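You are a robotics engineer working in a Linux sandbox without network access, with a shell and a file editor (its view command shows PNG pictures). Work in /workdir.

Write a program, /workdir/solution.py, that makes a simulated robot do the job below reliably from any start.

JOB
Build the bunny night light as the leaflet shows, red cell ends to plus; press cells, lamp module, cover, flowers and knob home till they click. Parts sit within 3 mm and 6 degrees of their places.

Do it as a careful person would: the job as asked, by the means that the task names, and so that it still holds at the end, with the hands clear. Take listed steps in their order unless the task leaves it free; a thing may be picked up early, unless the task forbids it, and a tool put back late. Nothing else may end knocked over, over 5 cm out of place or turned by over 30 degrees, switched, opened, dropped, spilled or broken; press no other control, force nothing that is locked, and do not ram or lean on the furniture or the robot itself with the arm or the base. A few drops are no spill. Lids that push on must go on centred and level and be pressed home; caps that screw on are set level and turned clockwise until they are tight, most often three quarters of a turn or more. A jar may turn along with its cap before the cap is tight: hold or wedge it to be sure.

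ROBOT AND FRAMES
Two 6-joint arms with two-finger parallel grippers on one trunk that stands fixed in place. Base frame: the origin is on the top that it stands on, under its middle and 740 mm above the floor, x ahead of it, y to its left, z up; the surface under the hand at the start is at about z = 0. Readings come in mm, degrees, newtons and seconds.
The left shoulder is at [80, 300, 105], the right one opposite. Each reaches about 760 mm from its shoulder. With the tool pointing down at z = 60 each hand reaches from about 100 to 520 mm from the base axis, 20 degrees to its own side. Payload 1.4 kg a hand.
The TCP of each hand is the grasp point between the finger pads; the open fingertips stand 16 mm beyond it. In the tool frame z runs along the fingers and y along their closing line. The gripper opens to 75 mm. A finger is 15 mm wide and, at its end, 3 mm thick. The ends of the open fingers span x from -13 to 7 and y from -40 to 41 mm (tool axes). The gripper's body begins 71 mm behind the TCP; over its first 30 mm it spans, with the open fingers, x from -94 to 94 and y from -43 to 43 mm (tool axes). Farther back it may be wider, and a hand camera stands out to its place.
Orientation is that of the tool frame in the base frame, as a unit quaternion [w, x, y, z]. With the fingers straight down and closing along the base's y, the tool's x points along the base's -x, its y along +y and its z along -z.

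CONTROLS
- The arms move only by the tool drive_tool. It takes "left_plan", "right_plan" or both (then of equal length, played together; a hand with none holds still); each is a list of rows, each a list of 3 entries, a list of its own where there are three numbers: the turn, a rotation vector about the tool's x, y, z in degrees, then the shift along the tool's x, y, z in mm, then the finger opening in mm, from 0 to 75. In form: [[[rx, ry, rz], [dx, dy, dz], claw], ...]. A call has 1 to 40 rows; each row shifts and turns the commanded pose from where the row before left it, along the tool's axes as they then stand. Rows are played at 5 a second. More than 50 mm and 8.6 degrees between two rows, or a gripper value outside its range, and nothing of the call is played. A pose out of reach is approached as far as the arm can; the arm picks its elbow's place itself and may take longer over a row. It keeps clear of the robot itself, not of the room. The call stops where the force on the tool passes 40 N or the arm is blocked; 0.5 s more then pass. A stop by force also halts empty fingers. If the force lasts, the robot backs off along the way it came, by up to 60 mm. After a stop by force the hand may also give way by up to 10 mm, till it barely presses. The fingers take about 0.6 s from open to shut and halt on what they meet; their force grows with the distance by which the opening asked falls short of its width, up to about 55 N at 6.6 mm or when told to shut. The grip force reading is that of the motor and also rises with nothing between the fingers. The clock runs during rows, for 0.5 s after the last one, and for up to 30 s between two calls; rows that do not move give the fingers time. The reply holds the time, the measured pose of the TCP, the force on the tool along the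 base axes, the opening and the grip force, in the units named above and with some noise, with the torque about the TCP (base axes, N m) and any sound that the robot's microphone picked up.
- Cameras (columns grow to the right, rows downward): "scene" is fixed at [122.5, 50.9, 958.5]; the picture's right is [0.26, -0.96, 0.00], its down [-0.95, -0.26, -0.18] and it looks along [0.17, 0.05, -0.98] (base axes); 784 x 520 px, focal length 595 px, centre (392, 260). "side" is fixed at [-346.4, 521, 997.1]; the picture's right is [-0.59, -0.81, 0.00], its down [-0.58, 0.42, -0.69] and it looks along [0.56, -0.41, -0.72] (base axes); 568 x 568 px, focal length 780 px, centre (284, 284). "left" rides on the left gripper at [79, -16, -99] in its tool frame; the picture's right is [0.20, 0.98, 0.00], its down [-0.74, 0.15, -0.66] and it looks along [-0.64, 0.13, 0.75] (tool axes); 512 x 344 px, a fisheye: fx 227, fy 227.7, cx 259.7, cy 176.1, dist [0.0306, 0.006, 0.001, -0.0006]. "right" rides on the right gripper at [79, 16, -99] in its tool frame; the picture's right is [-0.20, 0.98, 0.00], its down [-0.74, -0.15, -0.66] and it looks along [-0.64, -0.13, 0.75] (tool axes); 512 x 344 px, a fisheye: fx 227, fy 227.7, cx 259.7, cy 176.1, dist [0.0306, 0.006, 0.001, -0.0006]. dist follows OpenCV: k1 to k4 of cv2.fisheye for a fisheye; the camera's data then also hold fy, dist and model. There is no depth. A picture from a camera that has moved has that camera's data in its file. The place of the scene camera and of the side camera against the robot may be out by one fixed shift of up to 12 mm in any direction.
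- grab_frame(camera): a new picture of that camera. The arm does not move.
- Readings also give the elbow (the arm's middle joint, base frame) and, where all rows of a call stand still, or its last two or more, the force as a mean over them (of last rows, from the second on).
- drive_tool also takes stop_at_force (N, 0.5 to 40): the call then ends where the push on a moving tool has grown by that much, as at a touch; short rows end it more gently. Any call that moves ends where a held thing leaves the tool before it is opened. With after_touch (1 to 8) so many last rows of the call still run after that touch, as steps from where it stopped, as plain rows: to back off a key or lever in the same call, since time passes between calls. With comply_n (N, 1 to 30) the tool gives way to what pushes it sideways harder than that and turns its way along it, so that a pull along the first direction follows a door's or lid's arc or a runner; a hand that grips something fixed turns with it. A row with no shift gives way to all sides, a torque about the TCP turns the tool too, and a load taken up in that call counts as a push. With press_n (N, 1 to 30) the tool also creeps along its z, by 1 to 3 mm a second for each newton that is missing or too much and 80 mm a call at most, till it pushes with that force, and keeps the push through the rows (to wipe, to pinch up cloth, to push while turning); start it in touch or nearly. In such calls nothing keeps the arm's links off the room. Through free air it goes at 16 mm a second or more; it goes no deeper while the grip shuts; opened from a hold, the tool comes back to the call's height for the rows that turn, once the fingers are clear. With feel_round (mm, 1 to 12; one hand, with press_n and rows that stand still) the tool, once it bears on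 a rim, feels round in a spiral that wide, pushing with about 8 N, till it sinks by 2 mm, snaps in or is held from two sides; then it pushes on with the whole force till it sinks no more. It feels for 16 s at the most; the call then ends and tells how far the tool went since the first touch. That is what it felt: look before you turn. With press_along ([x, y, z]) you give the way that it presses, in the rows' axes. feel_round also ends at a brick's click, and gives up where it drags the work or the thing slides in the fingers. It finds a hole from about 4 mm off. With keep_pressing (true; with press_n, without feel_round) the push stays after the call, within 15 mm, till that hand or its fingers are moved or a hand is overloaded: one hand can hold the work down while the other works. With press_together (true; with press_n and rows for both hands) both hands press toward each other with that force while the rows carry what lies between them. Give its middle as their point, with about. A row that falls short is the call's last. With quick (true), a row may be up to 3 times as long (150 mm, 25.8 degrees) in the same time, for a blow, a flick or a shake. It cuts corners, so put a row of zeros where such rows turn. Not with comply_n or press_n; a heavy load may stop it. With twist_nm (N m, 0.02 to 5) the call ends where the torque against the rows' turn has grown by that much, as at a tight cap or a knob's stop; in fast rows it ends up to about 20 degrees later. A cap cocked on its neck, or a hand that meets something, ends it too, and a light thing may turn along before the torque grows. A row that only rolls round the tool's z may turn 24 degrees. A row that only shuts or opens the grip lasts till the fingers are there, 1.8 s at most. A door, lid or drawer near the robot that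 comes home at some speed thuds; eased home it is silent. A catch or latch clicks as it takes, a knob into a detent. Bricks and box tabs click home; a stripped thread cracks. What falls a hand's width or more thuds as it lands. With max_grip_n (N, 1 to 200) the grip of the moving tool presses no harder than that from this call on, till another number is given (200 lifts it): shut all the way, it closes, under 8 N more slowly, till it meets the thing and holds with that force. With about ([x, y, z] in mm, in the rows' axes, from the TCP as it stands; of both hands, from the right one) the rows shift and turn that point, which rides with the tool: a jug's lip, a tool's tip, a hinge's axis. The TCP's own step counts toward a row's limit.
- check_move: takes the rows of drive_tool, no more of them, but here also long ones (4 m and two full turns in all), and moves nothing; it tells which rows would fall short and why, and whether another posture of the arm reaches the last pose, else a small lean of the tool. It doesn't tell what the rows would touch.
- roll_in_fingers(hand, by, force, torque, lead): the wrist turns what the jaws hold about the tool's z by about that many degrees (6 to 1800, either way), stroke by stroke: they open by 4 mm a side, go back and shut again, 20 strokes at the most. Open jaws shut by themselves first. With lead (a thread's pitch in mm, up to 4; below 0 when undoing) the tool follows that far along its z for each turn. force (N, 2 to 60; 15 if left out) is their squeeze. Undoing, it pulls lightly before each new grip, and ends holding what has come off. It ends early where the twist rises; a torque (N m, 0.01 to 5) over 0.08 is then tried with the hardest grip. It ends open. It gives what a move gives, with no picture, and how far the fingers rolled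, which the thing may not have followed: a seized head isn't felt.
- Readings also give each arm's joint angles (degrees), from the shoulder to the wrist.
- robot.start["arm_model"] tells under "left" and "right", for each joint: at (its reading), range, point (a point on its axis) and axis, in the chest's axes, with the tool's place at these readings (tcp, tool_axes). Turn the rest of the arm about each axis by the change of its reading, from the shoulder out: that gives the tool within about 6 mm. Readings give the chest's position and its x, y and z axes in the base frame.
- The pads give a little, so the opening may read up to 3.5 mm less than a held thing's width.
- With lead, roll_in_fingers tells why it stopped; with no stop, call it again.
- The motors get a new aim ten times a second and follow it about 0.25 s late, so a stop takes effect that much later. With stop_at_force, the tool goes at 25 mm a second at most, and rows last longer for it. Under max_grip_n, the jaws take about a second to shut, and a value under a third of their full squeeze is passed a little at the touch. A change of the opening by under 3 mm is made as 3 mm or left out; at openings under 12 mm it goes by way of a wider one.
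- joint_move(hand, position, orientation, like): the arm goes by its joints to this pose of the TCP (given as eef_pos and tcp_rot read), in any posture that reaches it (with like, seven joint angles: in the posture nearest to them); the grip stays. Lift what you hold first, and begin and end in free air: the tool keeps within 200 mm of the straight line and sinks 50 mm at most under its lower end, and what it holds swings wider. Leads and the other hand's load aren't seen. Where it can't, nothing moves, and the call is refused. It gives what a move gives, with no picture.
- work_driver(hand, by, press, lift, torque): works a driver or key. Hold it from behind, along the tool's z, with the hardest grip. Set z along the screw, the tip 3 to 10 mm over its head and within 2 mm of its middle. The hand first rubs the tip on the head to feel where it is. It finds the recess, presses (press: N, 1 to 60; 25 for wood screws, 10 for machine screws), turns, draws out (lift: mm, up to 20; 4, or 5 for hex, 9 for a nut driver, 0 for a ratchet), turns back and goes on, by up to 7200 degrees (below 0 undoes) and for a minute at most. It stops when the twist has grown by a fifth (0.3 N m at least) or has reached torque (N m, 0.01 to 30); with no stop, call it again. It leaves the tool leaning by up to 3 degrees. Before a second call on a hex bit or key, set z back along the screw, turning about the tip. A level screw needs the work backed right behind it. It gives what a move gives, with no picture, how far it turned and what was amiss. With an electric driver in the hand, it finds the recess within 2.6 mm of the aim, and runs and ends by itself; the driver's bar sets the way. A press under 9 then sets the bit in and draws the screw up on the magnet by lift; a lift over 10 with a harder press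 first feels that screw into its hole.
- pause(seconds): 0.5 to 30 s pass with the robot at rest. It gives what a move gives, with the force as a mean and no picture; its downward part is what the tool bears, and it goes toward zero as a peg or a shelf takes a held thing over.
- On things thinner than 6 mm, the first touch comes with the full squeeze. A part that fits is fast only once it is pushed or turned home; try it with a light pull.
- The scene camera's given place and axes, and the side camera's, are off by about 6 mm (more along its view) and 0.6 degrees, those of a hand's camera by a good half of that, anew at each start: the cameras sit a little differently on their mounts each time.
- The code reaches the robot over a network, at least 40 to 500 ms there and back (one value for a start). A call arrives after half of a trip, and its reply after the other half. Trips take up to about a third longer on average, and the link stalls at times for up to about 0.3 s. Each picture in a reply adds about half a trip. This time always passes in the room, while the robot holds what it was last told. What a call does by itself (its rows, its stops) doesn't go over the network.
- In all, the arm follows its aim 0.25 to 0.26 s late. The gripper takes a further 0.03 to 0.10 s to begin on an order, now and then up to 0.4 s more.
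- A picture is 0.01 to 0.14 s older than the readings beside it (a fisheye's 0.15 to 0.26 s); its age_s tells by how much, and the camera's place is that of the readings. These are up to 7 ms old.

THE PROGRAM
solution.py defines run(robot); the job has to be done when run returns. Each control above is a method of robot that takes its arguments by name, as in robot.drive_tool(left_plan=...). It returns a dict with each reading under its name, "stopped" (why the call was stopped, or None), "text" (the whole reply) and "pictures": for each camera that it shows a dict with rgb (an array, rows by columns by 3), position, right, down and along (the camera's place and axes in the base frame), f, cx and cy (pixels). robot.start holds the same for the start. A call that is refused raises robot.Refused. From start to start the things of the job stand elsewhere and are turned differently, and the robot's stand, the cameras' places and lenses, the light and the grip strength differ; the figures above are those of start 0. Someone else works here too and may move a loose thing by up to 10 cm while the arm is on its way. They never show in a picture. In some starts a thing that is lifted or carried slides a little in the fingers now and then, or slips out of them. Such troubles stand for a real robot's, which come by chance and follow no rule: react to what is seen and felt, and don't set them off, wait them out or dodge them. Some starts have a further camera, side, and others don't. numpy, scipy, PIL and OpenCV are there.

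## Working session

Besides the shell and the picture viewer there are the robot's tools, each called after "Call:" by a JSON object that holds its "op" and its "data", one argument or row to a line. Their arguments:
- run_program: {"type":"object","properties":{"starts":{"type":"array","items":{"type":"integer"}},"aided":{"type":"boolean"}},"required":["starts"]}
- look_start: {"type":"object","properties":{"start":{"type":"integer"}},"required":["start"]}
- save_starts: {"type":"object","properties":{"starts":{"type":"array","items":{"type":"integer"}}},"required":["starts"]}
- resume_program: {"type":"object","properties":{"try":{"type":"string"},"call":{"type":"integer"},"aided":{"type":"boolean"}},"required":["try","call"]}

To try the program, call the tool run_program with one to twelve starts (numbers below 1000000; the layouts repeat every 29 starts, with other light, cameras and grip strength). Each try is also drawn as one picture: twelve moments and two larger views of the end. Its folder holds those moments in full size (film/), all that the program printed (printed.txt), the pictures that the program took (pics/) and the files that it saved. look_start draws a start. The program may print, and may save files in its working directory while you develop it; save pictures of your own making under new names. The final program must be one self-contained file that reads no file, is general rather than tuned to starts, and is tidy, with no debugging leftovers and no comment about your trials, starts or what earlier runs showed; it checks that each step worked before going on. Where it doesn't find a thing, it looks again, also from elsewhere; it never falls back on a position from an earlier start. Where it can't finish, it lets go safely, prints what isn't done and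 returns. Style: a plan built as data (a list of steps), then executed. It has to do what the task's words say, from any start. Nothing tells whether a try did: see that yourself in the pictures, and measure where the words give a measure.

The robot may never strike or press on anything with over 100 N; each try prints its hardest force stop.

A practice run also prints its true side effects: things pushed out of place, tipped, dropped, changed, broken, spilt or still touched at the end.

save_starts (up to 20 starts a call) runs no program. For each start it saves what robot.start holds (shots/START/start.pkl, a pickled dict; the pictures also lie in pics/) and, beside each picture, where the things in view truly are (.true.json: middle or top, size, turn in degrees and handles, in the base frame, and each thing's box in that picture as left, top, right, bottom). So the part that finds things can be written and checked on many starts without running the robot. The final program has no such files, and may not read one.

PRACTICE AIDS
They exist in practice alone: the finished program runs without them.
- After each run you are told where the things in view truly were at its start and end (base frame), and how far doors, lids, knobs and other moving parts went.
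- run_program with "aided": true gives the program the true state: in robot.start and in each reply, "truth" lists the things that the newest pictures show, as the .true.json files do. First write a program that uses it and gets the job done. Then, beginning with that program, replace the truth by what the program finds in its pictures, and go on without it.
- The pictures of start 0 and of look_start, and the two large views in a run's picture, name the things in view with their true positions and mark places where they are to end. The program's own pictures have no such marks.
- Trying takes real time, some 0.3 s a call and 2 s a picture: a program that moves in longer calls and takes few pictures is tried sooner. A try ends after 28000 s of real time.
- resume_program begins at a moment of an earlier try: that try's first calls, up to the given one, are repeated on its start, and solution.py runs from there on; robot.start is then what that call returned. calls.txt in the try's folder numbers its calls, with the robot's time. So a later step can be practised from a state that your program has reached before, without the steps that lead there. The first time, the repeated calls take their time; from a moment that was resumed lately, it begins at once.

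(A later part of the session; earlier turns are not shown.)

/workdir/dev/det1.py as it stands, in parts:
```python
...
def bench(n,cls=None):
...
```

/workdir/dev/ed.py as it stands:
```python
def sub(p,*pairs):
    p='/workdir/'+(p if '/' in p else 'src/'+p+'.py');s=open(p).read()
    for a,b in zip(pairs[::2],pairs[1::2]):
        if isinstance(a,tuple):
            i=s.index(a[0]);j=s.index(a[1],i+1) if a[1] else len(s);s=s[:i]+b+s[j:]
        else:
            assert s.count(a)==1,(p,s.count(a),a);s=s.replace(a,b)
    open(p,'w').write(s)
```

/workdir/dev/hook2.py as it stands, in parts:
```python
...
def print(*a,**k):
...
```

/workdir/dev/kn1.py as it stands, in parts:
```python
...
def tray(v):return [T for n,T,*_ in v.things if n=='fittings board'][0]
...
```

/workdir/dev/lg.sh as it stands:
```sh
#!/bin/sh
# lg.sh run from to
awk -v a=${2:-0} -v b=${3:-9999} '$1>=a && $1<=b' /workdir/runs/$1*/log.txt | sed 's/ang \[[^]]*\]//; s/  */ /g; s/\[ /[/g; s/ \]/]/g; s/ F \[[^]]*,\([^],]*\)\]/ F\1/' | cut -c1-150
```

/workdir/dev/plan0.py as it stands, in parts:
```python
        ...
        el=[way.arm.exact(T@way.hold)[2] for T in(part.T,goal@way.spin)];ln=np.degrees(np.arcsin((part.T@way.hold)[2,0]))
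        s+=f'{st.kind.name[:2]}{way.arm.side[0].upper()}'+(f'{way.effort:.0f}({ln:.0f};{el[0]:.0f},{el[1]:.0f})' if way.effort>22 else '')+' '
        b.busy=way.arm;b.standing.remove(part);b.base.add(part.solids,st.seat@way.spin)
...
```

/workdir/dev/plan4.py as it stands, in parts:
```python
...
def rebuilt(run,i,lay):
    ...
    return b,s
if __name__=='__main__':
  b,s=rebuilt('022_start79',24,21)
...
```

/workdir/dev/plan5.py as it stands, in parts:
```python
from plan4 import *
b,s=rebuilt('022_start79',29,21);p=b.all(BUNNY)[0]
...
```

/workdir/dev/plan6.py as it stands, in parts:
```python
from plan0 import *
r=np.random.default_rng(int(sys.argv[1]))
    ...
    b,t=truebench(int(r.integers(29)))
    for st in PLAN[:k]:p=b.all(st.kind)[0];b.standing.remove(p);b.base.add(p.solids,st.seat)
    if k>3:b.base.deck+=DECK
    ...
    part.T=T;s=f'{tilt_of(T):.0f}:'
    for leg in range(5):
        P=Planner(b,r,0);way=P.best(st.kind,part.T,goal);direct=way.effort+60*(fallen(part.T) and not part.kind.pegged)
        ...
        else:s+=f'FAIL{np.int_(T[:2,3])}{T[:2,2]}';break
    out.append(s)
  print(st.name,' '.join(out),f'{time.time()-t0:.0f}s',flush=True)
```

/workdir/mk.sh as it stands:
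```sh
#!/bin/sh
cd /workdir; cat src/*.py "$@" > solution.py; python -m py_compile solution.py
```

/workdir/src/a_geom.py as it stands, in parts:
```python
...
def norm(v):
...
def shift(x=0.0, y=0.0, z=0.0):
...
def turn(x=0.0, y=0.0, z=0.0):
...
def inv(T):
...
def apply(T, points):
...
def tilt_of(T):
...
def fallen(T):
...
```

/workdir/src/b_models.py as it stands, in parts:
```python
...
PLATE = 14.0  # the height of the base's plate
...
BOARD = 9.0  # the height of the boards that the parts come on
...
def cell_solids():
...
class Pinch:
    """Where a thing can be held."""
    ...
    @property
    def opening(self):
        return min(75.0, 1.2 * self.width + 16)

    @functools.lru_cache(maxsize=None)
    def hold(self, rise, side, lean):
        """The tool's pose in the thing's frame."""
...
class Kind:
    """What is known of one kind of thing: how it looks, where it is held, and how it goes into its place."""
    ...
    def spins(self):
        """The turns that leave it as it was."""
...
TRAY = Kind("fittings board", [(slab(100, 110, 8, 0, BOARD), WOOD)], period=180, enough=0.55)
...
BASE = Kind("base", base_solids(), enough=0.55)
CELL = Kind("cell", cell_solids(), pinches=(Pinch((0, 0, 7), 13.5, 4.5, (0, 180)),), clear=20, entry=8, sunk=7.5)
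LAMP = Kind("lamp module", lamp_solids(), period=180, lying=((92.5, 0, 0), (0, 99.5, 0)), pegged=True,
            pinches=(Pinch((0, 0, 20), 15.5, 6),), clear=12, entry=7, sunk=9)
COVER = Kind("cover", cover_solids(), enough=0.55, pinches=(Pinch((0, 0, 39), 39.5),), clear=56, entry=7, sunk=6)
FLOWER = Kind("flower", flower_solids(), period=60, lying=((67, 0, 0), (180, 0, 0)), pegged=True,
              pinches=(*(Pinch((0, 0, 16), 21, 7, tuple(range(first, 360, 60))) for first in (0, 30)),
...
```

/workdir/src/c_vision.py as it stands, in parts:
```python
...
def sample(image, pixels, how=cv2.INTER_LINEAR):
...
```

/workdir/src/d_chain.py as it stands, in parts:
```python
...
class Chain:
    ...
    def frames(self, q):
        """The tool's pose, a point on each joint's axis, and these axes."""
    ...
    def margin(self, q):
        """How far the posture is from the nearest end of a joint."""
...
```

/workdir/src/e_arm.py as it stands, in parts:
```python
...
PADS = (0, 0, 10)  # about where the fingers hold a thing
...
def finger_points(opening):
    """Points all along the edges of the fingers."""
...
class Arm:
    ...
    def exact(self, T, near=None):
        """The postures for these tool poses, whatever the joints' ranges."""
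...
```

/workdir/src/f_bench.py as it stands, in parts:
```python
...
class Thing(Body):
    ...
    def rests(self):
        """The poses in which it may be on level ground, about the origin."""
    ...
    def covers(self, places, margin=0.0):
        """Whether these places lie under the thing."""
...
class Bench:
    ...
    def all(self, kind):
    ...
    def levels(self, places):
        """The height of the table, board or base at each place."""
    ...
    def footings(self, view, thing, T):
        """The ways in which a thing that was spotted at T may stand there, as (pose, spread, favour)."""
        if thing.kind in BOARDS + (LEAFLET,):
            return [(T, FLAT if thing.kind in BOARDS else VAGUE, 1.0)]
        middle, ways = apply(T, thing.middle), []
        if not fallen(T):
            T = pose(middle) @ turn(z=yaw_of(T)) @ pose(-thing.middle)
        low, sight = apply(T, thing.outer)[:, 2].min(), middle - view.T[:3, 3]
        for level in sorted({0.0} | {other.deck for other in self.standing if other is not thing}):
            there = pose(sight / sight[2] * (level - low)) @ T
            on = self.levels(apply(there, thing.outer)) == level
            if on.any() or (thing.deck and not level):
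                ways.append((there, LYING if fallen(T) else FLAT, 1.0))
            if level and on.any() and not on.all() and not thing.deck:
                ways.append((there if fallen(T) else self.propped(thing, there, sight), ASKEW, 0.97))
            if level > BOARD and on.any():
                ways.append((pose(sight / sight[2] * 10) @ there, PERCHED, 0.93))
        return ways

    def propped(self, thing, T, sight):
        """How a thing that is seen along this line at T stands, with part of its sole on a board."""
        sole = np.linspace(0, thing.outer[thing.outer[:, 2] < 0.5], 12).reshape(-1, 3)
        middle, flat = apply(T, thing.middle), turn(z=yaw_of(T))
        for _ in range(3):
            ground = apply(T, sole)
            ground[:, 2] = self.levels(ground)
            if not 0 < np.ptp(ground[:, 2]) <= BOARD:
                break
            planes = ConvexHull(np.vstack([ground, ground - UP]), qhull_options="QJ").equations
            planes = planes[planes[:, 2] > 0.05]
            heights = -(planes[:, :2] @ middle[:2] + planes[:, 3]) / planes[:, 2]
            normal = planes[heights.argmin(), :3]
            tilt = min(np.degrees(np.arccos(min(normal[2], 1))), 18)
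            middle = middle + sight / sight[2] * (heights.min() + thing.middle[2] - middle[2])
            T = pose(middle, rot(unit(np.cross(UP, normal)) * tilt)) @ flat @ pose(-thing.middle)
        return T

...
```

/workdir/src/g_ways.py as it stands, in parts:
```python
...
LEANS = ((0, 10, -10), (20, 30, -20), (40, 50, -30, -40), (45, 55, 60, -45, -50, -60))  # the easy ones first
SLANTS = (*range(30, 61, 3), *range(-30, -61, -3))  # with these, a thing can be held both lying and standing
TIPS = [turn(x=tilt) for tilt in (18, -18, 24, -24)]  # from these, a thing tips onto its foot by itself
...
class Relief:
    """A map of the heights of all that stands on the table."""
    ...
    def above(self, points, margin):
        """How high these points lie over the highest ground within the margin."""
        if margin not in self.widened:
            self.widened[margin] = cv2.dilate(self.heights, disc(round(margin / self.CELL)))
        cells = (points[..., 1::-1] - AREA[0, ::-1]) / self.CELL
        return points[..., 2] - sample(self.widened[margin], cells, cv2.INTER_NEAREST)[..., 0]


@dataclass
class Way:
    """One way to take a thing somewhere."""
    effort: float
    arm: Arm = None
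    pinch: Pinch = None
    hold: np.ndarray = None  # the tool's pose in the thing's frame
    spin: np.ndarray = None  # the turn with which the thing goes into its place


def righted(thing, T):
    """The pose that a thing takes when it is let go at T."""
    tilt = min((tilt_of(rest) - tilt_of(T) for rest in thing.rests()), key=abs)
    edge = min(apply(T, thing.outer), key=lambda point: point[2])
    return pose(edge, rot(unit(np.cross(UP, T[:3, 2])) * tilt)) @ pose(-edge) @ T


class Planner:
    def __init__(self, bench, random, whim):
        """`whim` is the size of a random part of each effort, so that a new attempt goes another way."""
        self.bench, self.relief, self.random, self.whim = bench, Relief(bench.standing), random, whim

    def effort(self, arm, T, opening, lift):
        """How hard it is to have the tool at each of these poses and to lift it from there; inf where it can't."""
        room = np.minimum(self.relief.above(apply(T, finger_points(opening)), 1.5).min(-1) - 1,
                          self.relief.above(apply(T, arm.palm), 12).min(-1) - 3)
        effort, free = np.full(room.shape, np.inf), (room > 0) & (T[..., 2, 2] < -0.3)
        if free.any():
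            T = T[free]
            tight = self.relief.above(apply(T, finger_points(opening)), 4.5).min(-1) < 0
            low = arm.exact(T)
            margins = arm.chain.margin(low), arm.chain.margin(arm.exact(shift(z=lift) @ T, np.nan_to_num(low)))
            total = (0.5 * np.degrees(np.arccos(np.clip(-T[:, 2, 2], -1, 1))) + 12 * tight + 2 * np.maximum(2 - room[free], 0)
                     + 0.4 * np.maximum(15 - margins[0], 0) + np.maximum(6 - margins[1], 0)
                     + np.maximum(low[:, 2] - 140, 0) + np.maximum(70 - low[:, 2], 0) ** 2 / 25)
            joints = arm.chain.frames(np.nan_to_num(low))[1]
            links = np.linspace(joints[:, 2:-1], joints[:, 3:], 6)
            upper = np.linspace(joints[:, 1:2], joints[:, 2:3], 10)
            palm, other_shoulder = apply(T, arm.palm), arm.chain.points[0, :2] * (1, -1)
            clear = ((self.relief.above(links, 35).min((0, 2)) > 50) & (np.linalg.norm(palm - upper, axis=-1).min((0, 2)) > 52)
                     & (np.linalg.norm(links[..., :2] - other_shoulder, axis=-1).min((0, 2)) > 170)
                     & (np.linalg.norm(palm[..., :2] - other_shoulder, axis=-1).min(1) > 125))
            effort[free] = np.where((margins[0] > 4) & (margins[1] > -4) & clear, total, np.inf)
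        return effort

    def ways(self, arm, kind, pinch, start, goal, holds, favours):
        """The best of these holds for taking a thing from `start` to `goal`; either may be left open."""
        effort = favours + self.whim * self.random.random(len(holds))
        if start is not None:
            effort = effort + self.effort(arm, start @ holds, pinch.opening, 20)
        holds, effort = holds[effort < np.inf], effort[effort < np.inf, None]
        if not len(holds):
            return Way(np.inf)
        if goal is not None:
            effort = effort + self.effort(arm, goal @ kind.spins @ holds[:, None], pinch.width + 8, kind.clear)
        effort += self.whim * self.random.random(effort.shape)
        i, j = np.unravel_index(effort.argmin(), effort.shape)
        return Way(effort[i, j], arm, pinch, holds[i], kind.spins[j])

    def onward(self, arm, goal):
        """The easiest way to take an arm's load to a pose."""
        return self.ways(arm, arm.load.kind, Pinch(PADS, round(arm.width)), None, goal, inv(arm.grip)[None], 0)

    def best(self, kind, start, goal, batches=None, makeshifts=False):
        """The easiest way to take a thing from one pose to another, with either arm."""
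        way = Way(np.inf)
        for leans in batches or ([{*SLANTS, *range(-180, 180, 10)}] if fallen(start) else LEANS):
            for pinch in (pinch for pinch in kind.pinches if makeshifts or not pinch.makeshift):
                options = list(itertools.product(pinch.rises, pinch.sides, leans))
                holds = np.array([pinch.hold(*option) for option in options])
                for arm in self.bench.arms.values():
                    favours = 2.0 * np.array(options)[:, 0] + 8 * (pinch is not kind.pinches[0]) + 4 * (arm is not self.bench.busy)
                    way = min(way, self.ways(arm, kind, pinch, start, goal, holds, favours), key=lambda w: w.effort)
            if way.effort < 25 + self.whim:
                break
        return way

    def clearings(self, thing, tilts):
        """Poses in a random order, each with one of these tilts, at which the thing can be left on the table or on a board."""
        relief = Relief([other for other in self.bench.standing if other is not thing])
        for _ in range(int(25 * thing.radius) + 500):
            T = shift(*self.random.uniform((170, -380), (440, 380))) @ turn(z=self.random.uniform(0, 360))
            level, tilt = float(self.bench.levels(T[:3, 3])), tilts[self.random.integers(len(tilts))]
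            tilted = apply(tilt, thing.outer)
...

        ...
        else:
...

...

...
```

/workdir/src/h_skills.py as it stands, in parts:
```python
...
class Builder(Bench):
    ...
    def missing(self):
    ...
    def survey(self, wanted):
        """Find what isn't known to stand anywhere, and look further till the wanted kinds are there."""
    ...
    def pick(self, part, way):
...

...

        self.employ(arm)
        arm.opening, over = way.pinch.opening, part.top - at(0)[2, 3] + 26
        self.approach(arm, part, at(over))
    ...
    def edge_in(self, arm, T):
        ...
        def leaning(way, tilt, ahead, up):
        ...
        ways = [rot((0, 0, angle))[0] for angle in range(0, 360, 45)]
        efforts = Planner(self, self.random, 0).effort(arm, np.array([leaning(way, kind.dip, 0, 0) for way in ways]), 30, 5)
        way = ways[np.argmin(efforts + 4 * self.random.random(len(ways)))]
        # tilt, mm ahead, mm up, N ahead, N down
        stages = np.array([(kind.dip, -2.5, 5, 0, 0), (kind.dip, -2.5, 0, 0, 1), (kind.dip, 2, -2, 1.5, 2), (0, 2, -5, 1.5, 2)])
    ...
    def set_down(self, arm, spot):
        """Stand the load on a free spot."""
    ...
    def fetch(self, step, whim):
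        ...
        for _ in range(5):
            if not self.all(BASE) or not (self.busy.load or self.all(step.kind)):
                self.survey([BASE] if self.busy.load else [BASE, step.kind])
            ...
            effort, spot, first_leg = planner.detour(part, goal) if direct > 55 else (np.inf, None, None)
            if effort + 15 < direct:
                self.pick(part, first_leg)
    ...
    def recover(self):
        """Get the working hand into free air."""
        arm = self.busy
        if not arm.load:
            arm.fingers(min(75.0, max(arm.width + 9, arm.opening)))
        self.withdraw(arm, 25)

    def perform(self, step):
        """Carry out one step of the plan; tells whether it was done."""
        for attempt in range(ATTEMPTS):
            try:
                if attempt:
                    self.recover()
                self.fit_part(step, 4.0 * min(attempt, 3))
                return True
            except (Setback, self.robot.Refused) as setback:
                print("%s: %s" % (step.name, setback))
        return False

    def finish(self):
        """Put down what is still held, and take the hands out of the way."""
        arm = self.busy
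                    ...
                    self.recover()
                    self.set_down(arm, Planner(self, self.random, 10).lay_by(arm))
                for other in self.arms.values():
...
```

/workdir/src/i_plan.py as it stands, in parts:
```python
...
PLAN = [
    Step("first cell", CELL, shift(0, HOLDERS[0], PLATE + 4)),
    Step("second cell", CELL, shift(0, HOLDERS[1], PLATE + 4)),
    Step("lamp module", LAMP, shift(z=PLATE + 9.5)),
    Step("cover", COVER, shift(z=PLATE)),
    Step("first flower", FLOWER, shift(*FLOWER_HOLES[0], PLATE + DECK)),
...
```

```bash
cd /workdir/runs; for d in *; do if [ -f $d/log.txt ]; then echo "$d picks $(grep -c 'picked w' $d/log.txt) done $(grep -c DONE $d/log.txt) grip $(grep -c GRIP $d/log.txt) | $(grep -h 'slipped\|left the tool' $d/log.txt | cut -c1-110 | tr '\n' ';')"; fi; done; dev=../dev; $dev/lg.sh 024_start45 | grep -B4 -A1 slipped | head -50
```

```text
013_start0 picks 1 done 0 grip 0 | 
013_start3 picks 1 done 0 grip 0 | 
014_start0 picks 10 done 10 grip 9 | 
015_start13 picks 0 done 0 grip 0 | 
015_start24 picks 0 done 0 grip 0 | 
016_start1 picks 13 done 10 grip 4 | 
016_start3 picks 8 done 8 grip 0 | 
017_start7 picks 2 done 1 grip 0 | 
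018_start7 picks 3 done 1 grip 0 | 
019_start7 picks 0 done 0 grip 0 | 
020_start7 picks 5 done 2 grip 3 | 
021_start42 picks 12 done 10 grip 3 | 
021_start50 picks 11 done 9 grip 7 | 
022_start40 picks 4 done 4 grip 0 | 
022_start79 picks 4 done 3 grip 1 | 138  386.1 >>   !! 138 386.1 ['stopped in row 34 (left hand): the held thing left the tool; the commanded pose;138  386.1 >> diffuser: the diffuser slipped out of the fingers;
023_start79 picks 3 done 2 grip 1 | 
024_start38 picks 4 done 3 grip 0 | 
024_start43 picks 3 done 3 grip 0 | 
024_start45 picks 6 done 2 grip 0 |  89  284.3 >>   !! 89 284.3 ['stopped in row 14 (left hand): the held thing left the tool; the commanded pose ; 89  284.3 >> bunny: the bunny slipped out of the fingers;104  341.4 >>   !! 104 341.4 ['heard: thud', 'stopped in row 6 (right hand): the held thing left the tool; the;104  341.4 >> bunny: the bunny slipped out of the fingers;132  427.0 >>   !! 132 427.0 ['stopped in row 4 (left hand): the held thing left the tool; the commanded pose ;132  427.0 >> bunny: the bunny slipped out of the fingers;
024_start79 picks 4 done 3 grip 1 | 
025_start33 picks 2 done 0 grip 0 | 
025_start47 picks 3 done 1 grip 0 | 
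 86 273.9 look#22 l j [0.1 0.3 -0.1] mat99 bunn81 
 88 279.2 picked w 42.4 grip err [-0.5 -0.1 0. 0.4 -0.1 0.1]
 88 279.2 INSERT base [291.7 88.6 29.] y-92 t0 TRUE [291 87 29] y-92 t0
 89 284.3 >> !! 89 284.3 ['stopped in row 14 (left hand): the held thing left the tool; the commanded pose is now the measured one']
 89 284.3 >> bunny: the bunny slipped out of the fingers
 93 292.2 scene#23 fitt99 mat88 base93 cell95 cell95 lamp97 flow91 flow94 flow93 knob79
--
101 334.0 look#26 r j [1. -0.1 -0.9] fitt100 mat98 base89 cell93 cell88 flow77 flow90 flow72 knob92 bunn80 
103 338.7 picked w 62.8 grip err [1.4 0. 1.5 0.3 -0. -0.3]
103 338.7 SET DOWN [436.5 -367.1 6.1] 18.000000000000007
104 341.4 >> !! 104 341.4 ['heard: thud', 'stopped in row 6 (right hand): the held thing left the tool; the commanded pose is now the measured one']
104 341.4 >> bunny: the bunny slipped out of the fingers
108 352.9 scene#27 fitt98 mat85 base93 cell95 cell95 lamp98 flow93 flow90 flow93 knob79
--
129 418.1 look#33 l j [0.5 0.1 0.] mat100 bunn64 
131 423.9 picked w 42.4 grip err [-2.4 -0. -0.3 0.1 -0.5 -0.3]
131 423.9 INSERT base [291.5 88.9 29.1] y-92 t0 TRUE [291 87 29] y-92 t0
132 427.0 >> !! 132 427.0 ['stopped in row 4 (left hand): the held thing left the tool; the commanded pose is now the measured one']
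132 427.0 >> bunny: the bunny slipped out of the fingers
136 433.8 scene#34 fitt99 mat83 base93 cell95 cell94 lamp98 flow94 flow88 flow95 knob83
```

```bash
cd /workdir/dev; ./q <<'E'
from ed import *
sub('b_models',
'''    def opening(self):
        return min(75.0, 1.2 * self.width + 16)
''','''    def openings(self):
        """A roomy opening, and one for tight corners."""
        return min(75.0, 1.2 * self.width + 16), self.width + 8
''',
'''CELL = Kind("cell", cell_solids(), pinches=(Pinch((0, 0, 7), 13.5, 4.5, (0, 180)),), clear=20, entry=8, sunk=7.5)
''','''CELL = Kind("cell", cell_solids(),
            pinches=(Pinch((0, 0, 7), 13.5, 4.5, (0, 180)), Pinch((0, 0, 7), 50, 4.5, (90, -90), makeshift=True),
                     *(Pinch((x, 0, 7), 13.5, 4.5, (0, 180), makeshift=True) for x in (-16, 16))),
            clear=20, entry=8, sunk=7.5)
''')
sub('g_ways',
'''    hold: np.ndarray = None  # the tool's pose in the thing's frame
''','''    opening: float = None
    hold: np.ndarray = None  # the tool's pose in the thing's frame
''',
('class Planner:',None),'''class Planner:
    """Finds ways to move one thing. `whim` is the size of a random part of each effort, so that new attempts differ."""

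    def __init__(self, bench, thing, whim=0.0):
        self.bench, self.thing, self.kind, self.random, self.whim = bench, thing, thing.kind, bench.random, whim
        self.before, self.after = Relief(bench.standing), Relief([other for other in bench.standing if other is not thing])

    def ways(self, arm, pinch, start, goal, holds, favours):
        """The best of these holds for taking the thing from `start` to `goal`; either may be left open."""
        effort, cramps = favours + self.whim * self.random.random(len(holds)), np.zeros((1, len(holds)))
        if start is not None:
            relief = self.before if start is self.thing.T else self.after
            cramps = np.array([relief.cramp(start @ holds, opening) + 6 * k for k, opening in enumerate(pinch.openings)])
            effort = relief.strain(arm, start @ holds, 20, effort + cramps.min(0))
        good = effort < np.inf
        if not good.any():
            return Way(np.inf)
        holds, effort, openings = holds[good], effort[good, None], np.array(pinch.openings)[cramps.argmin(0)[good]]
        if goal is not None:
            ends = goal @ self.kind.spins @ holds[:, None]
            effort = self.after.strain(arm, ends, self.kind.clear, effort + self.after.cramp(ends, pinch.openings[1]))
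        effort += self.whim * self.random.random(effort.shape)
        i, j = np.unravel_index(effort.argmin(), effort.shape)
        return Way(effort[i, j], arm, pinch, openings[i], holds[i], self.kind.spins[j])

    def onward(self, arm, goal):
        """The easiest way to take the thing to a pose as the arm holds it now."""
        return self.ways(arm, Pinch(PADS, round(arm.width)), None, goal, inv(arm.grip)[None], 0)

    def best(self, start, goal, batches=None, makeshifts=False):
        """The easiest way to take the thing from one pose to another, with either arm."""
        way = Way(np.inf)
        for leans in batches or ([{*SLANTS, *range(-180, 180, 10)}] if fallen(start) else LEANS):
            for pinch in (pinch for pinch in self.kind.pinches if makeshifts or not pinch.makeshift):
                options = list(itertools.product(pinch.rises, pinch.sides, leans))
                holds = np.array([pinch.hold(*option) for option in options])
                favours = 2.0 * np.array(options)[:, 0] + 8 * (pinch is not self.kind.pinches[0])
                for arm in self.bench.arms.values():
                    other = self.ways(arm, pinch, start, goal, holds, favours + 4 * (arm is not self.bench.busy))
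                    way = min(way, other, key=lambda way: way.effort)
            if way.effort < 25 + self.whim:
                break
        return way

    def clearings(self, tilts):
        """Poses in a random order, each with one of these tilts, at which the thing can be left on the table or on a board."""
        for _ in range(int(25 * self.thing.radius) + 500):
            T = shift(*self.random.uniform((170, -380), (440, 380))) @ turn(z=self.random.uniform(0, 360))
            level, tilt = float(self.bench.levels(T[:3, 3])), tilts[self.random.integers(len(tilts))]
            tilted = apply(tilt, self.thing.outer)
            under = apply(shift(z=level) @ T, np.linspace(0, np.vstack([self.thing.outer, tilted]) * (1, 1, 0), 6))
            if (level <= BOARD and self.after.above(under, 15).min() > -1.5 and self.after.above(under, 0).max() < 1.5
                    and not any(tray.covers(under).any() for tray in self.bench.all(TRAY))):  # it is full of holes
                yield shift(z=level - tilted[:, 2].min()) @ T @ tilt

    def lay_by(self, arm):
        """A spot on which the arm can leave the thing, if there is one."""
        if self.kind.pegged:
            spots = [[tray.T @ self.thing.berth for tray in self.bench.all(TRAY) if self.thing.berth is not None]]
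        else:
            spots = [self.clearings(tilts) for tilts in ([np.eye(4)], TIPS)]
        for spot in itertools.chain(*spots, *(self.clearings([rest]) for rest in self.thing.rests() if fallen(rest))):
            way = self.onward(arm, spot)
            if way.effort < np.inf:
                return spot @ way.spin
        return None

    def stopover(self, tilts, goal, batches):
        """The whole effort of setting the thing down on its way to the goal, the spot for that, and the way there."""
        thing, choices = self.thing, []
        for spot in itertools.islice(self.clearings(tilts), 400 if self.kind.pegged else 120):
            onward = self.best(righted(thing, spot), goal, batches, makeshifts=goal is None)
            if onward.effort < np.inf:
                way = self.best(thing.T, spot, makeshifts=True)
                if way.effort < np.inf:
                    far = norm(spot[:3, 3] - thing.T[:3, 3]) / 40
                    choices.append((way.effort + onward.effort + far + min(tilt_of(spot), 30), spot, way))
            if len(choices) >= 6:
                break
        return min(choices, key=lambda choice: choice[0], default=(np.inf, None, None))

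    def detour(self, goal):
        """A stopover on the thing's foot; or else, for a fallen thing, one where it lies more handily."""
        T, choice = self.thing.T, (np.inf, None, None)
        if self.best(T, None, makeshifts=True).effort == np.inf:
            return choice
        if not self.kind.pegged and tilt_of(T) < 135:
            choice = self.stopover(TIPS if fallen(T) else [np.eye(4)], goal, LEANS[:2])
        if choice[0] == np.inf and fallen(T):
            side = max(self.thing.rests(), key=lambda rest: ((rest @ self.kind.spins)[:, 2, :3] @ T[2, :3]).max())
            side = side if tilt_of(side) < 135 else turn(x=105)  # from there, it topples onto its side
            choice = self.stopover([side], goal if self.kind.pegged else None, [SLANTS])
        return choice
''',
'''        return points[..., 2] - sample(self.widened[margin], cells, cv2.INTER_NEAREST)[..., 0]
''','''        return points[..., 2] - sample(self.widened[margin], cells, cv2.INTER_NEAREST)[..., 0]

    def cramp(self, T, opening):
        """How cramped the fingers are with the tool at each of these poses; inf where they have no room."""
        room, beside = (self.above(apply(T, finger_points(opening)), margin).min(-1) for margin in (1.5, 4.5))
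        return np.where(room > 1, 12 * (beside < 0) + 2 * np.maximum(3 - room, 0), np.inf)

    def strain(self, arm, T, lift, effort):
        """Adds to each effort how hard it is to have the tool at that pose and to lift it from there; inf where it can't."""
        free = (effort < np.inf) & (self.above(apply(T, arm.palm), 12).min(-1) > 3) & (T[..., 2, 2] < -0.3)
        effort, T = np.where(free, effort, np.inf), T[free]
        if free.any():
            low = arm.exact(T)
            margins = arm.chain.margin(low), arm.chain.margin(arm.exact(shift(z=lift) @ T, np.nan_to_num(low)))
            total = (0.5 * np.degrees(np.arccos(np.clip(-T[:, 2, 2], -1, 1)))
                     + 0.4 * np.maximum(15 - margins[0], 0) + np.maximum(6 - margins[1], 0)
                     + np.maximum(low[:, 2] - 140, 0) + np.maximum(70 - low[:, 2], 0) ** 2 / 25)
            joints = arm.chain.frames(np.nan_to_num(low))[1]
            links = np.linspace(joints[:, 2:-1], joints[:, 3:], 6)
            upper = np.linspace(joints[:, 1:2], joints[:, 2:3], 10)
            palm, other_shoulder = apply(T, arm.palm), arm.chain.points[0, :2] * (1, -1)
            clear = ((self.above(links, 35).min((0, 2)) > 50) & (np.linalg.norm(palm - upper, axis=-1).min((0, 2)) > 52)
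                     & (np.linalg.norm(links[..., :2] - other_shoulder, axis=-1).min((0, 2)) > 170)
                     & (np.linalg.norm(palm[..., :2] - other_shoulder, axis=-1).min(1) > 125))
            effort[free] += np.where((margins[0] > 4) & (margins[1] > -4) & clear, total, np.inf)
        return effort
''')
sub('h_skills',
'arm.opening, over = way.pinch.opening,','arm.opening, over = way.opening,',
'''        efforts = Planner(self, self.random, 0).effort(arm, np.array([leaning(way, kind.dip, 0, 0) for way in ways]), 30, 5)
        way = ways[np.argmin(efforts + 4 * self.random.random(len(ways)))]
''','''        tilted = np.array([leaning(way, kind.dip, 0, 0) for way in ways])
        way = ways[Relief(self.standing).strain(arm, tilted, 5, 4 * self.random.random(len(ways))).argmin()]
''',
('            if not self.all(BASE) or not (self.busy.load','            if effort + 15 < direct'),
'''            arm = self.busy
            wanted = [BASE] if arm.load else [BASE, step.kind]
            if any(thing.kind in wanted for thing in self.missing()):
                self.survey(wanted)
            goal = self.base.T @ step.seat
            if arm.load:
                planner = Planner(self, arm.load, whim)
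                way = planner.onward(arm, goal)
                spot = planner.lay_by(arm) if self.regrip or way.effort == np.inf else None
                if spot is None and way.effort < np.inf:
                    return way.spin
                self.set_down(arm, spot)
                continue
            parts = [part for part in self.all(step.kind) if part.astray] or self.all(step.kind)
            way, part = min(((Planner(self, part, whim).best(part.T, goal), part) for part in parts),
                            key=lambda choice: choice[0].effort)
            direct = way.effort + 60 * (fallen(part.T) and not part.kind.pegged)
            effort, spot, first_leg = Planner(self, part, whim).detour(goal) if direct > 55 else (np.inf, None, None)
''',
'Planner(self, self.random, 10).lay_by(arm)','Planner(self, arm.load, 10).lay_by(arm)')
sub('f_bench',
'''            if on.any() or (thing.deck and not level):
''','''            if self.levels(apply(there, thing.middle)) == level if level else on.any() or thing.deck:
''',
'''            if not 0 < np.ptp(ground[:, 2]) <= BOARD:
                break
''','''            if np.ptp(ground[:, 2]) > PLATE:
                break
''')
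E
grep -n "Planner(\|\.best(\|\.detour(\|clearings(\|\.opening\|relief" plan*.py e1[012].py hook2.py | cut -c1-160
```

```text
plan0.py:15:        P=Planner(b,b.random,0);goal=b.base.T@st.seat
plan0.py:16:        way,part=min(((P.best(st.kind,p.T,goal),p) for p in b.all(st.kind)),key=lambda c:c[0].effort)
plan0.py:18:            e,spot,w=P.detour(part,goal)
plan0.py:19:            if e+15<way.effort:s+=f'[{w.arm.side[0]}{w.effort:.0f}]';part.T=spot@w.spin;way=Planner(b,b.random,0).best(st.kind,part.T,goal)
plan1.py:7:t=time.time();P=Planner(b,b.random,0);spot,w=P.detour(p,b.base.T@PLAN[-1].seat);print(time.time()-t,spot,w.effort,w.arm.side,w.pinch,p.T@w.hold,spot@
plan2.py:2:p=b.all(BUNNY)[0];P=Planner(b,b.random,0);arm=b.arms['left']
plan2.py:5:    H=pin.hold(0,-90,lean);T=p.T@H;r=P.relief.above(apply(T,finger_points(75.)),1.5);print(pin.point,pin.past,lean,r.min().round(),apply(H,finger_poi
plan3.py:3:    f=P.relief.above(apply(T,finger_points(op)),1.5).min()-1;p=P.relief.above(apply(T,arm.palm),12).min()-3
plan3.py:5:    j=arm.chain.frames(np.nan_to_num(q))[1];c=P.relief.above(np.linspace(j[2:-1],j[3:],6),35).min()
plan3.py:14:    p=b.all(BUNNY)[0];P=Planner(b,b.random,0);pin=BUNNY.pinches[0];print(n,p.T[:3,3],yaw_of(p.T),p.T[:3,2],'base',b.base.T[:2,3],yaw_of(b.base.T))
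plan3.py:15:    w=P.best(BUNNY,p.T,b.base.T@PLAN[-1].seat);print('direct',w.effort,'detour',P.detour(p,b.base.T@PLAN[-1].seat)[0])
plan3.py:16:    for side in pin.sides[:2]:print('  ',side,' '.join(f'{why(P,b.arms["left"],p.T@pin.hold(0,side,l),pin.opening):5}' for l in range(-50,51,10)),'|
plan4.py:20:  P=Planner(b,b.random,0);pin=BUNNY.pinches[0];print(p.T[:3,3],yaw_of(p.T),p.T[:3,2],'base',b.base.T[:2,3],yaw_of(b.base.T))
plan4.py:22:   for side in pin.sides:print('  ',rise,side,' '.join(f'{why(P,b.arms["left"],p.T@pin.hold(rise,side,l),pin.opening):5}' for l in range(-60,61,10))
plan5.py:5:    P=Planner(b,b.random,0)
plan5.py:6:    return min(P.effort(a,p.T@np.array([pin.hold(r,s,l) for r in rises for s in pin.sides for l in leans]),pin.opening,20).min() for pin in pins for 
plan6.py:11:        T=next(Planner(b,r,0).clearings(part,rests))
plan6.py:15:        P=Planner(b,r,0);way=P.best(st.kind,part.T,goal);direct=way.effort+60*(fallen(part.T) and not part.kind.pegged)
plan6.py:16:        e,spot,w=P.detour(part,goal) if direct>55 else (np.inf,0,0)
e11.py:17:    e=Planner(b,b.random,0).effort(arm,np.array([leaning(d,ang,0,0) for d in ds]),30,5);d=ds[e.argmin()]
```

```bash
cd /workdir/dev; ./q <<'E'
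from ed import *
sub('dev/plan0.py',"P=Planner(b,b.random,0);goal","goal","P.best(st.kind,p.T,goal)","Planner(b,p).best(p.T,goal)","P.detour(part,goal)","Planner(b,part).detour(goal)","Planner(b,b.random,0).best(st.kind,part.T,goal)","Planner(b,part).best(part.T,goal)",
"+(f'{way.effort:.0f}(","+'n'*int(way.opening<way.pinch.openings[0])+(f'{way.effort:.0f}(")
s=open('plan3.py').read();open('plan3.py','w').write(s[:s.index('if __name__')].replace('P.relief','P.before'))
s=open('plan4.py').read();open('plan4.py','w').write(s[:s.index('if __name__')]+'''def legs(b,part,goal):
    s=''
    for leg in range(5):
        P=Planner(b,part);way=P.best(part.T,goal);direct=way.effort+60*(fallen(part.T) and not part.kind.pegged)
        e,spot,w=P.detour(goal) if direct>55 else (np.inf,0,0)
        d=lambda w:f'{w.effort:.0f}'+'n'*int(w.opening<w.pinch.openings[0])+(f'p{part.kind.pinches.index(w.pinch)}' if w.pinch.makeshift else '')
        if e+15<direct:s+=f'[{d(w)}>{tilt_of(spot):.0f}]';part.T=righted(part,spot@w.spin)
        elif direct<np.inf:return s+d(way)
        else:return s+f'FAIL{np.int_(part.T[:3,3])}{part.T[:2,2]}'
    return s+'LOOP'
''')
sub('dev/plan6.py',"from plan0","from plan4","Planner(b,r,0).clearings(part,rests)","Planner(b,part).clearings(rests)",("    for leg in range(5)","    out.append"),"    s+=legs(b,part,goal)\n","    for st in PLAN[:k]","    b.random=r\n    for st in PLAN[:k]")
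E
./q <<'E'
from plan4 import *
for run,i,lay,k in(('025_start33',8,4,0),('025_start47',16,18,1)):
    b,s=rebuilt(run,i,lay)
    for p in b.all(CELL):print(run,p.T[:3,3],legs(b,p,b.base.T@PLAN[k].seat))
E
(python plan0.py $(seq 0 14) > o1 &  python plan0.py $(seq 15 28) > o2; wait); cat o1 o2
```

```text
025_start33 [ 241.6  -106.72    4.86] FAIL[ 241 -106    4][-0.2   0.03]
025_start33 [356.82  69.65  21.28] 30n
025_start47 [268.77 -75.16  -0.16] [29np3>0]2
 0 ceR ceR laR coL flR flR flR knR diR buL  10s
 1 ceR ceR laR coL flR flR flR knR diR buL  10s
 2 ceR ceR laR coL flR flR flR knR diR buL  9s
 3 ceR ceR laR coL flR flR flR knR diR buL  10s
 4 ceL ceR laR coL flL31(-30;65,130) flR24(-20;87,70) flR knR diR buL  11s
 5 ceR ceR laR coL flR flR flR knR diR buL  9s
 6 ceL ceL laL coL flL flL flR knR diR buL  11s
 7 ceR ceR laR coL flR flR flR knR diR buL  10s
 8 ceL ceL laR coL flL flR flR knR diR buL  10s
 9 ceR ceR laR coL flR flR flR knR diR buL  10s
10 ceR24(10;108,55) ceR laR coL flR flR flR knR diR buL  10s
11 ceL ceL laR coL flL flR flR knR diR [l10]buL  16s
12 ceR ceR laR coL flR flR flR knR diR buL  10s
13 ceR ceR laR coL flR flR flR knR diR buL  9s
14 ceR ceR laR coL flR flR flR knR diR buL24(10;129,108)  6s
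15 ceR22(-10;110,56) ceR laR coL flR23(-0;70,59) flR flR knR diR buL  10s
16 ceL ceL laR coL flR26(-20;84,62) flR flR knR diR buL  11s
17 ceR ceR laR coL flR flR flR knR diR buL  10s
18 ceR ceR laR coL flR flR flR knR diR buL  10s
19 ceL ceL laR coL flR23(-0;72,58) flR flR knR diR buL  10s
20 ceL ceL laL coL flL flR24(-20;90,72) flR knR diR buL  11s
21 ceL ceL laL coL flL flL30(-30;73,129) flR26(-20;77,63) knR diL30(20;64,124) buL  13s
22 ceR ceR laR coL flR flR flR knR diR buL  9s
23 ceR ceR laR coL flR flR flR knR diR buL  8s
24 ceL ceR laR coL flR flR flR knR diR buL  11s
25 ceR ceR laR coL flR flR flR knR diR buL  10s
26 ceR ceR laR coL flR flR flR knR diR buL  10s
27 ceR ceR laR coL flR flR flR knR diR buR  9s
28 ceL ceL laR coL flL flR flR knR diR buL  12s
```

```bash
cd /workdir; ./mk.sh dev/hook.py dev/hook2.py dev/e12.py
```

```text
(no output)
```

Call:
{"op": "run_program", "data": {
  "starts": [100,104],
  "aided": true
}}

```text
start 100: the program ran to its end; ended at 3193 s after 1198 calls; force stops 0; side effects: none; picture: runs/026_start100/film.png
truly, at the start (base frame, mm): night light base middle [308.0, -14.0, 29.0], turned -94.0 degrees; yellow diffuser middle [342.0, -287.0, 27.0], turned -92.0 degrees; hollow bunny shade middle [268.0, 351.0, 19.0], turned 17.0 degrees; battery cell middle [269.0, -183.0, 16.0], turned -93.0 degrees; battery cell middle [314.0, -185.0, 16.0], turned -93.0 degrees; lamp module middle [278.0, -278.0, 25.0], turned -93.0 degrees; green lamp cover middle [288.0, 142.0, 32.0], turned -180.0 degrees; wooden dimmer knob middle [363.0, -223.0, 18.0], turned -93.0 degrees; pink flower peg middle [422.0, -187.0, 16.0], turned -93.0 degrees; pink flower peg middle [418.0, -242.0, 16.0], turned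 -93.0 degrees; pink flower peg middle [415.0, -297.0, 16.0], turned -93.0 degrees; night light fittings board middle [340.0, -242.0, 6.0], turned -93.0 degrees; night light cover board middle [372.0, 187.0, 5.0], turned -87.0 degrees; night light leaflet middle [627.0, -161.0, 133.0], turned -91.0 degrees
truly, at the end (base frame, mm): 
[12] first cell: DROPPED cell
[18] first cell: neither arm can bring the cell to its place
[70] second cell: DROPPED cell
[106] lamp module: DROPPED lamp module
[155] cover: DROPPED cover
[169] cover: the cover slipped out of the fingers
[208] first flower: DROPPED flower
[254] second flower: DROPPED flower
[260] second flower: the flower is not where it was
[318] second flower: the flower would not go home
[367] second flower: the flower would not go home
[404] third flower: the flower is not where it was
[411] third flower: the flower is not where it was
[418] third flower: the flower is not where it was
[452] third flower: DROPPED flower
[466] third flower: the base is not where it was
[508] knob: DROPPED knob
[600] knob: the knob would not go home
[693] knob: the knob would not go home
[798] knob: the knob would not go home
[815] knob: the base is not where it was
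[825] knob: the base is not where it was
[918] knob: the knob would not go home
[1010] knob: the knob would not go home
[1102] knob: the knob would not go home
[1190] knob: the knob would not go home
[1198] Not done: knob, diffuser, bunny

start 104: the program ran to its end; ended at 1676 s after 648 calls; force stops 2, the hardest at 53 N; side effects: nl flower1 is still touched; picture: runs/026_start104/film.png
truly, at the start (base frame, mm): night light base middle [255.0, 57.0, 29.0], turned -166.0 degrees; yellow diffuser middle [390.0, -201.0, 27.0], turned -88.0 degrees; hollow bunny shade middle [307.0, 206.0, 47.0], turned 112.0 degrees; battery cell middle [310.0, -101.0, 16.0], turned -90.0 degrees; battery cell middle [355.0, -101.0, 16.0], turned -90.0 degrees; lamp module middle [325.0, -196.0, 25.0], turned -90.0 degrees; green lamp cover middle [403.0, 272.0, 32.0], turned -82.0 degrees; wooden dimmer knob middle [407.0, -136.0, 18.0], turned -90.0 degrees; pink flower peg middle [462.0, -96.0, 16.0], turned -90.0 degrees; pink flower peg middle [463.0, -151.0, 16.0], turned -90.0 degrees; pink flower peg middle [463.0, -206.0, 16.0], turned -90.0 degrees; night light cover board middle [354.0, 265.0, 5.0], turned -82.0 degrees; night light fittings board middle [385.0, -156.0, 6.0], turned -90.0 degrees; night light leaflet middle [644.0, 53.0, 133.0], turned -81.0 degrees
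truly, at the end (base frame, mm): night light base middle [255.0, 55.0, 29.0], turned -165.0 degrees; yellow diffuser middle [374.0, -197.0, 27.0], turned -88.0 degrees; hollow bunny shade middle [307.0, 207.0, 47.0], turned 112.0 degrees; battery cell middle [247.0, 85.0, 25.0], turned -165.0 degrees; battery cell middle [263.0, 25.0, 25.0], turned -165.0 degrees; lamp module middle [255.0, 54.0, 39.0], turned -166.0 degrees; green lamp cover middle [255.0, 55.0, 37.0], turned -166.0 degrees; wooden dimmer knob middle [392.0, -132.0, 18.0], turned -90.0 degrees; pink flower peg middle [258.0, 88.0, 57.0], turned 86.0 degrees; pink flower peg middle [532.0, -129.0, 8.0], turned -129.0 degrees; pink flower peg middle [297.0, 102.0, 54.0], turned -121.0 degrees; night light cover board middle [354.0, 265.0, 5.0], turned -82.0 degrees; night light fittings board middle [370.0, -152.0, 6.0], turned -90.0 degrees; night light leaflet middle [644.0, 53.0, 133.0], turned -81.0 degrees
l: DROPPED cell
[89] lamp module: DROPPED lamp module
[110] lamp module: the right arm fell short (out of reach)
[113] lamp module: the right arm fell short (out of reach)
[118] lamp module: the right arm fell short (stopped in row 4 (right hand): the force on the tool passed its limit at 40 N (the readings are from after the stop); the commanded pose is now the measured one)
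[143] lamp module: the fingers did not close on the lamp module
[155] lamp module: the fingers did not close on the lamp module
[198] cover: DROPPED cover
[235] first flower: DROPPED flower
[243] first flower: the left arm fell short (stopped in row 25 (left hand): the force on the tool passed its limit at 53 N (the readings are from after the stop); the commanded pose is now the measured one)
[255] first flower: DROPPED flower
[269] first flower: DROPPED flower
[350] second flower: the right arm fell short (stopped in row 11 (right hand): the arm was blocked; the commanded pose is now the measured one)
[372] second flower: the right arm fell short (stopped in row 9 (right hand): the arm was blocked; the commanded pose is now the measured one)
[391] second flower: the right arm fell short (stopped in row 9 (right hand): the arm was blocked; the commanded pose is now the measured one)
[409] second flower: the right arm fell short (stopped in row 9 (right hand): the arm was blocked; the commanded pose is now the measured one)
[424] second flower: the right arm fell short (stopped in row 9 (right hand): the arm was blocked; the commanded pose is now the measured one)
[441] second flower: the right arm fell short (stopped in row 9 (right hand): the arm was blocked; the commanded pose is now the measured one)
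[499] second flower: the flower would not go home
[580] second flower: the flower would not go home
[592] second flower: the right arm fell short (stopped in row 10 (right hand): the arm was blocked; the commanded pose is now the measured one)
[647] second flower: the right arm fell short (stopped in row 8 (right hand): the arm was blocked (hand on something outside); the commanded pose is now the measured one)
CRASH   File "solution.py", line 1794, in finish
    self.set_down(arm, Planner(self, arm.load, 10).lay_by(arm))
  File "solution.py", line 1882, in g
    c=before(s,*a) if before else None
  File "solution.py", line 1907, in <lambda>
    wrapm(Builder,'set_down',None,lambda b,arm,spot:log('SET DOWN',spot[:3,3],tilt_of(spot)))
TypeError: 'NoneType' object is not subscriptable
```

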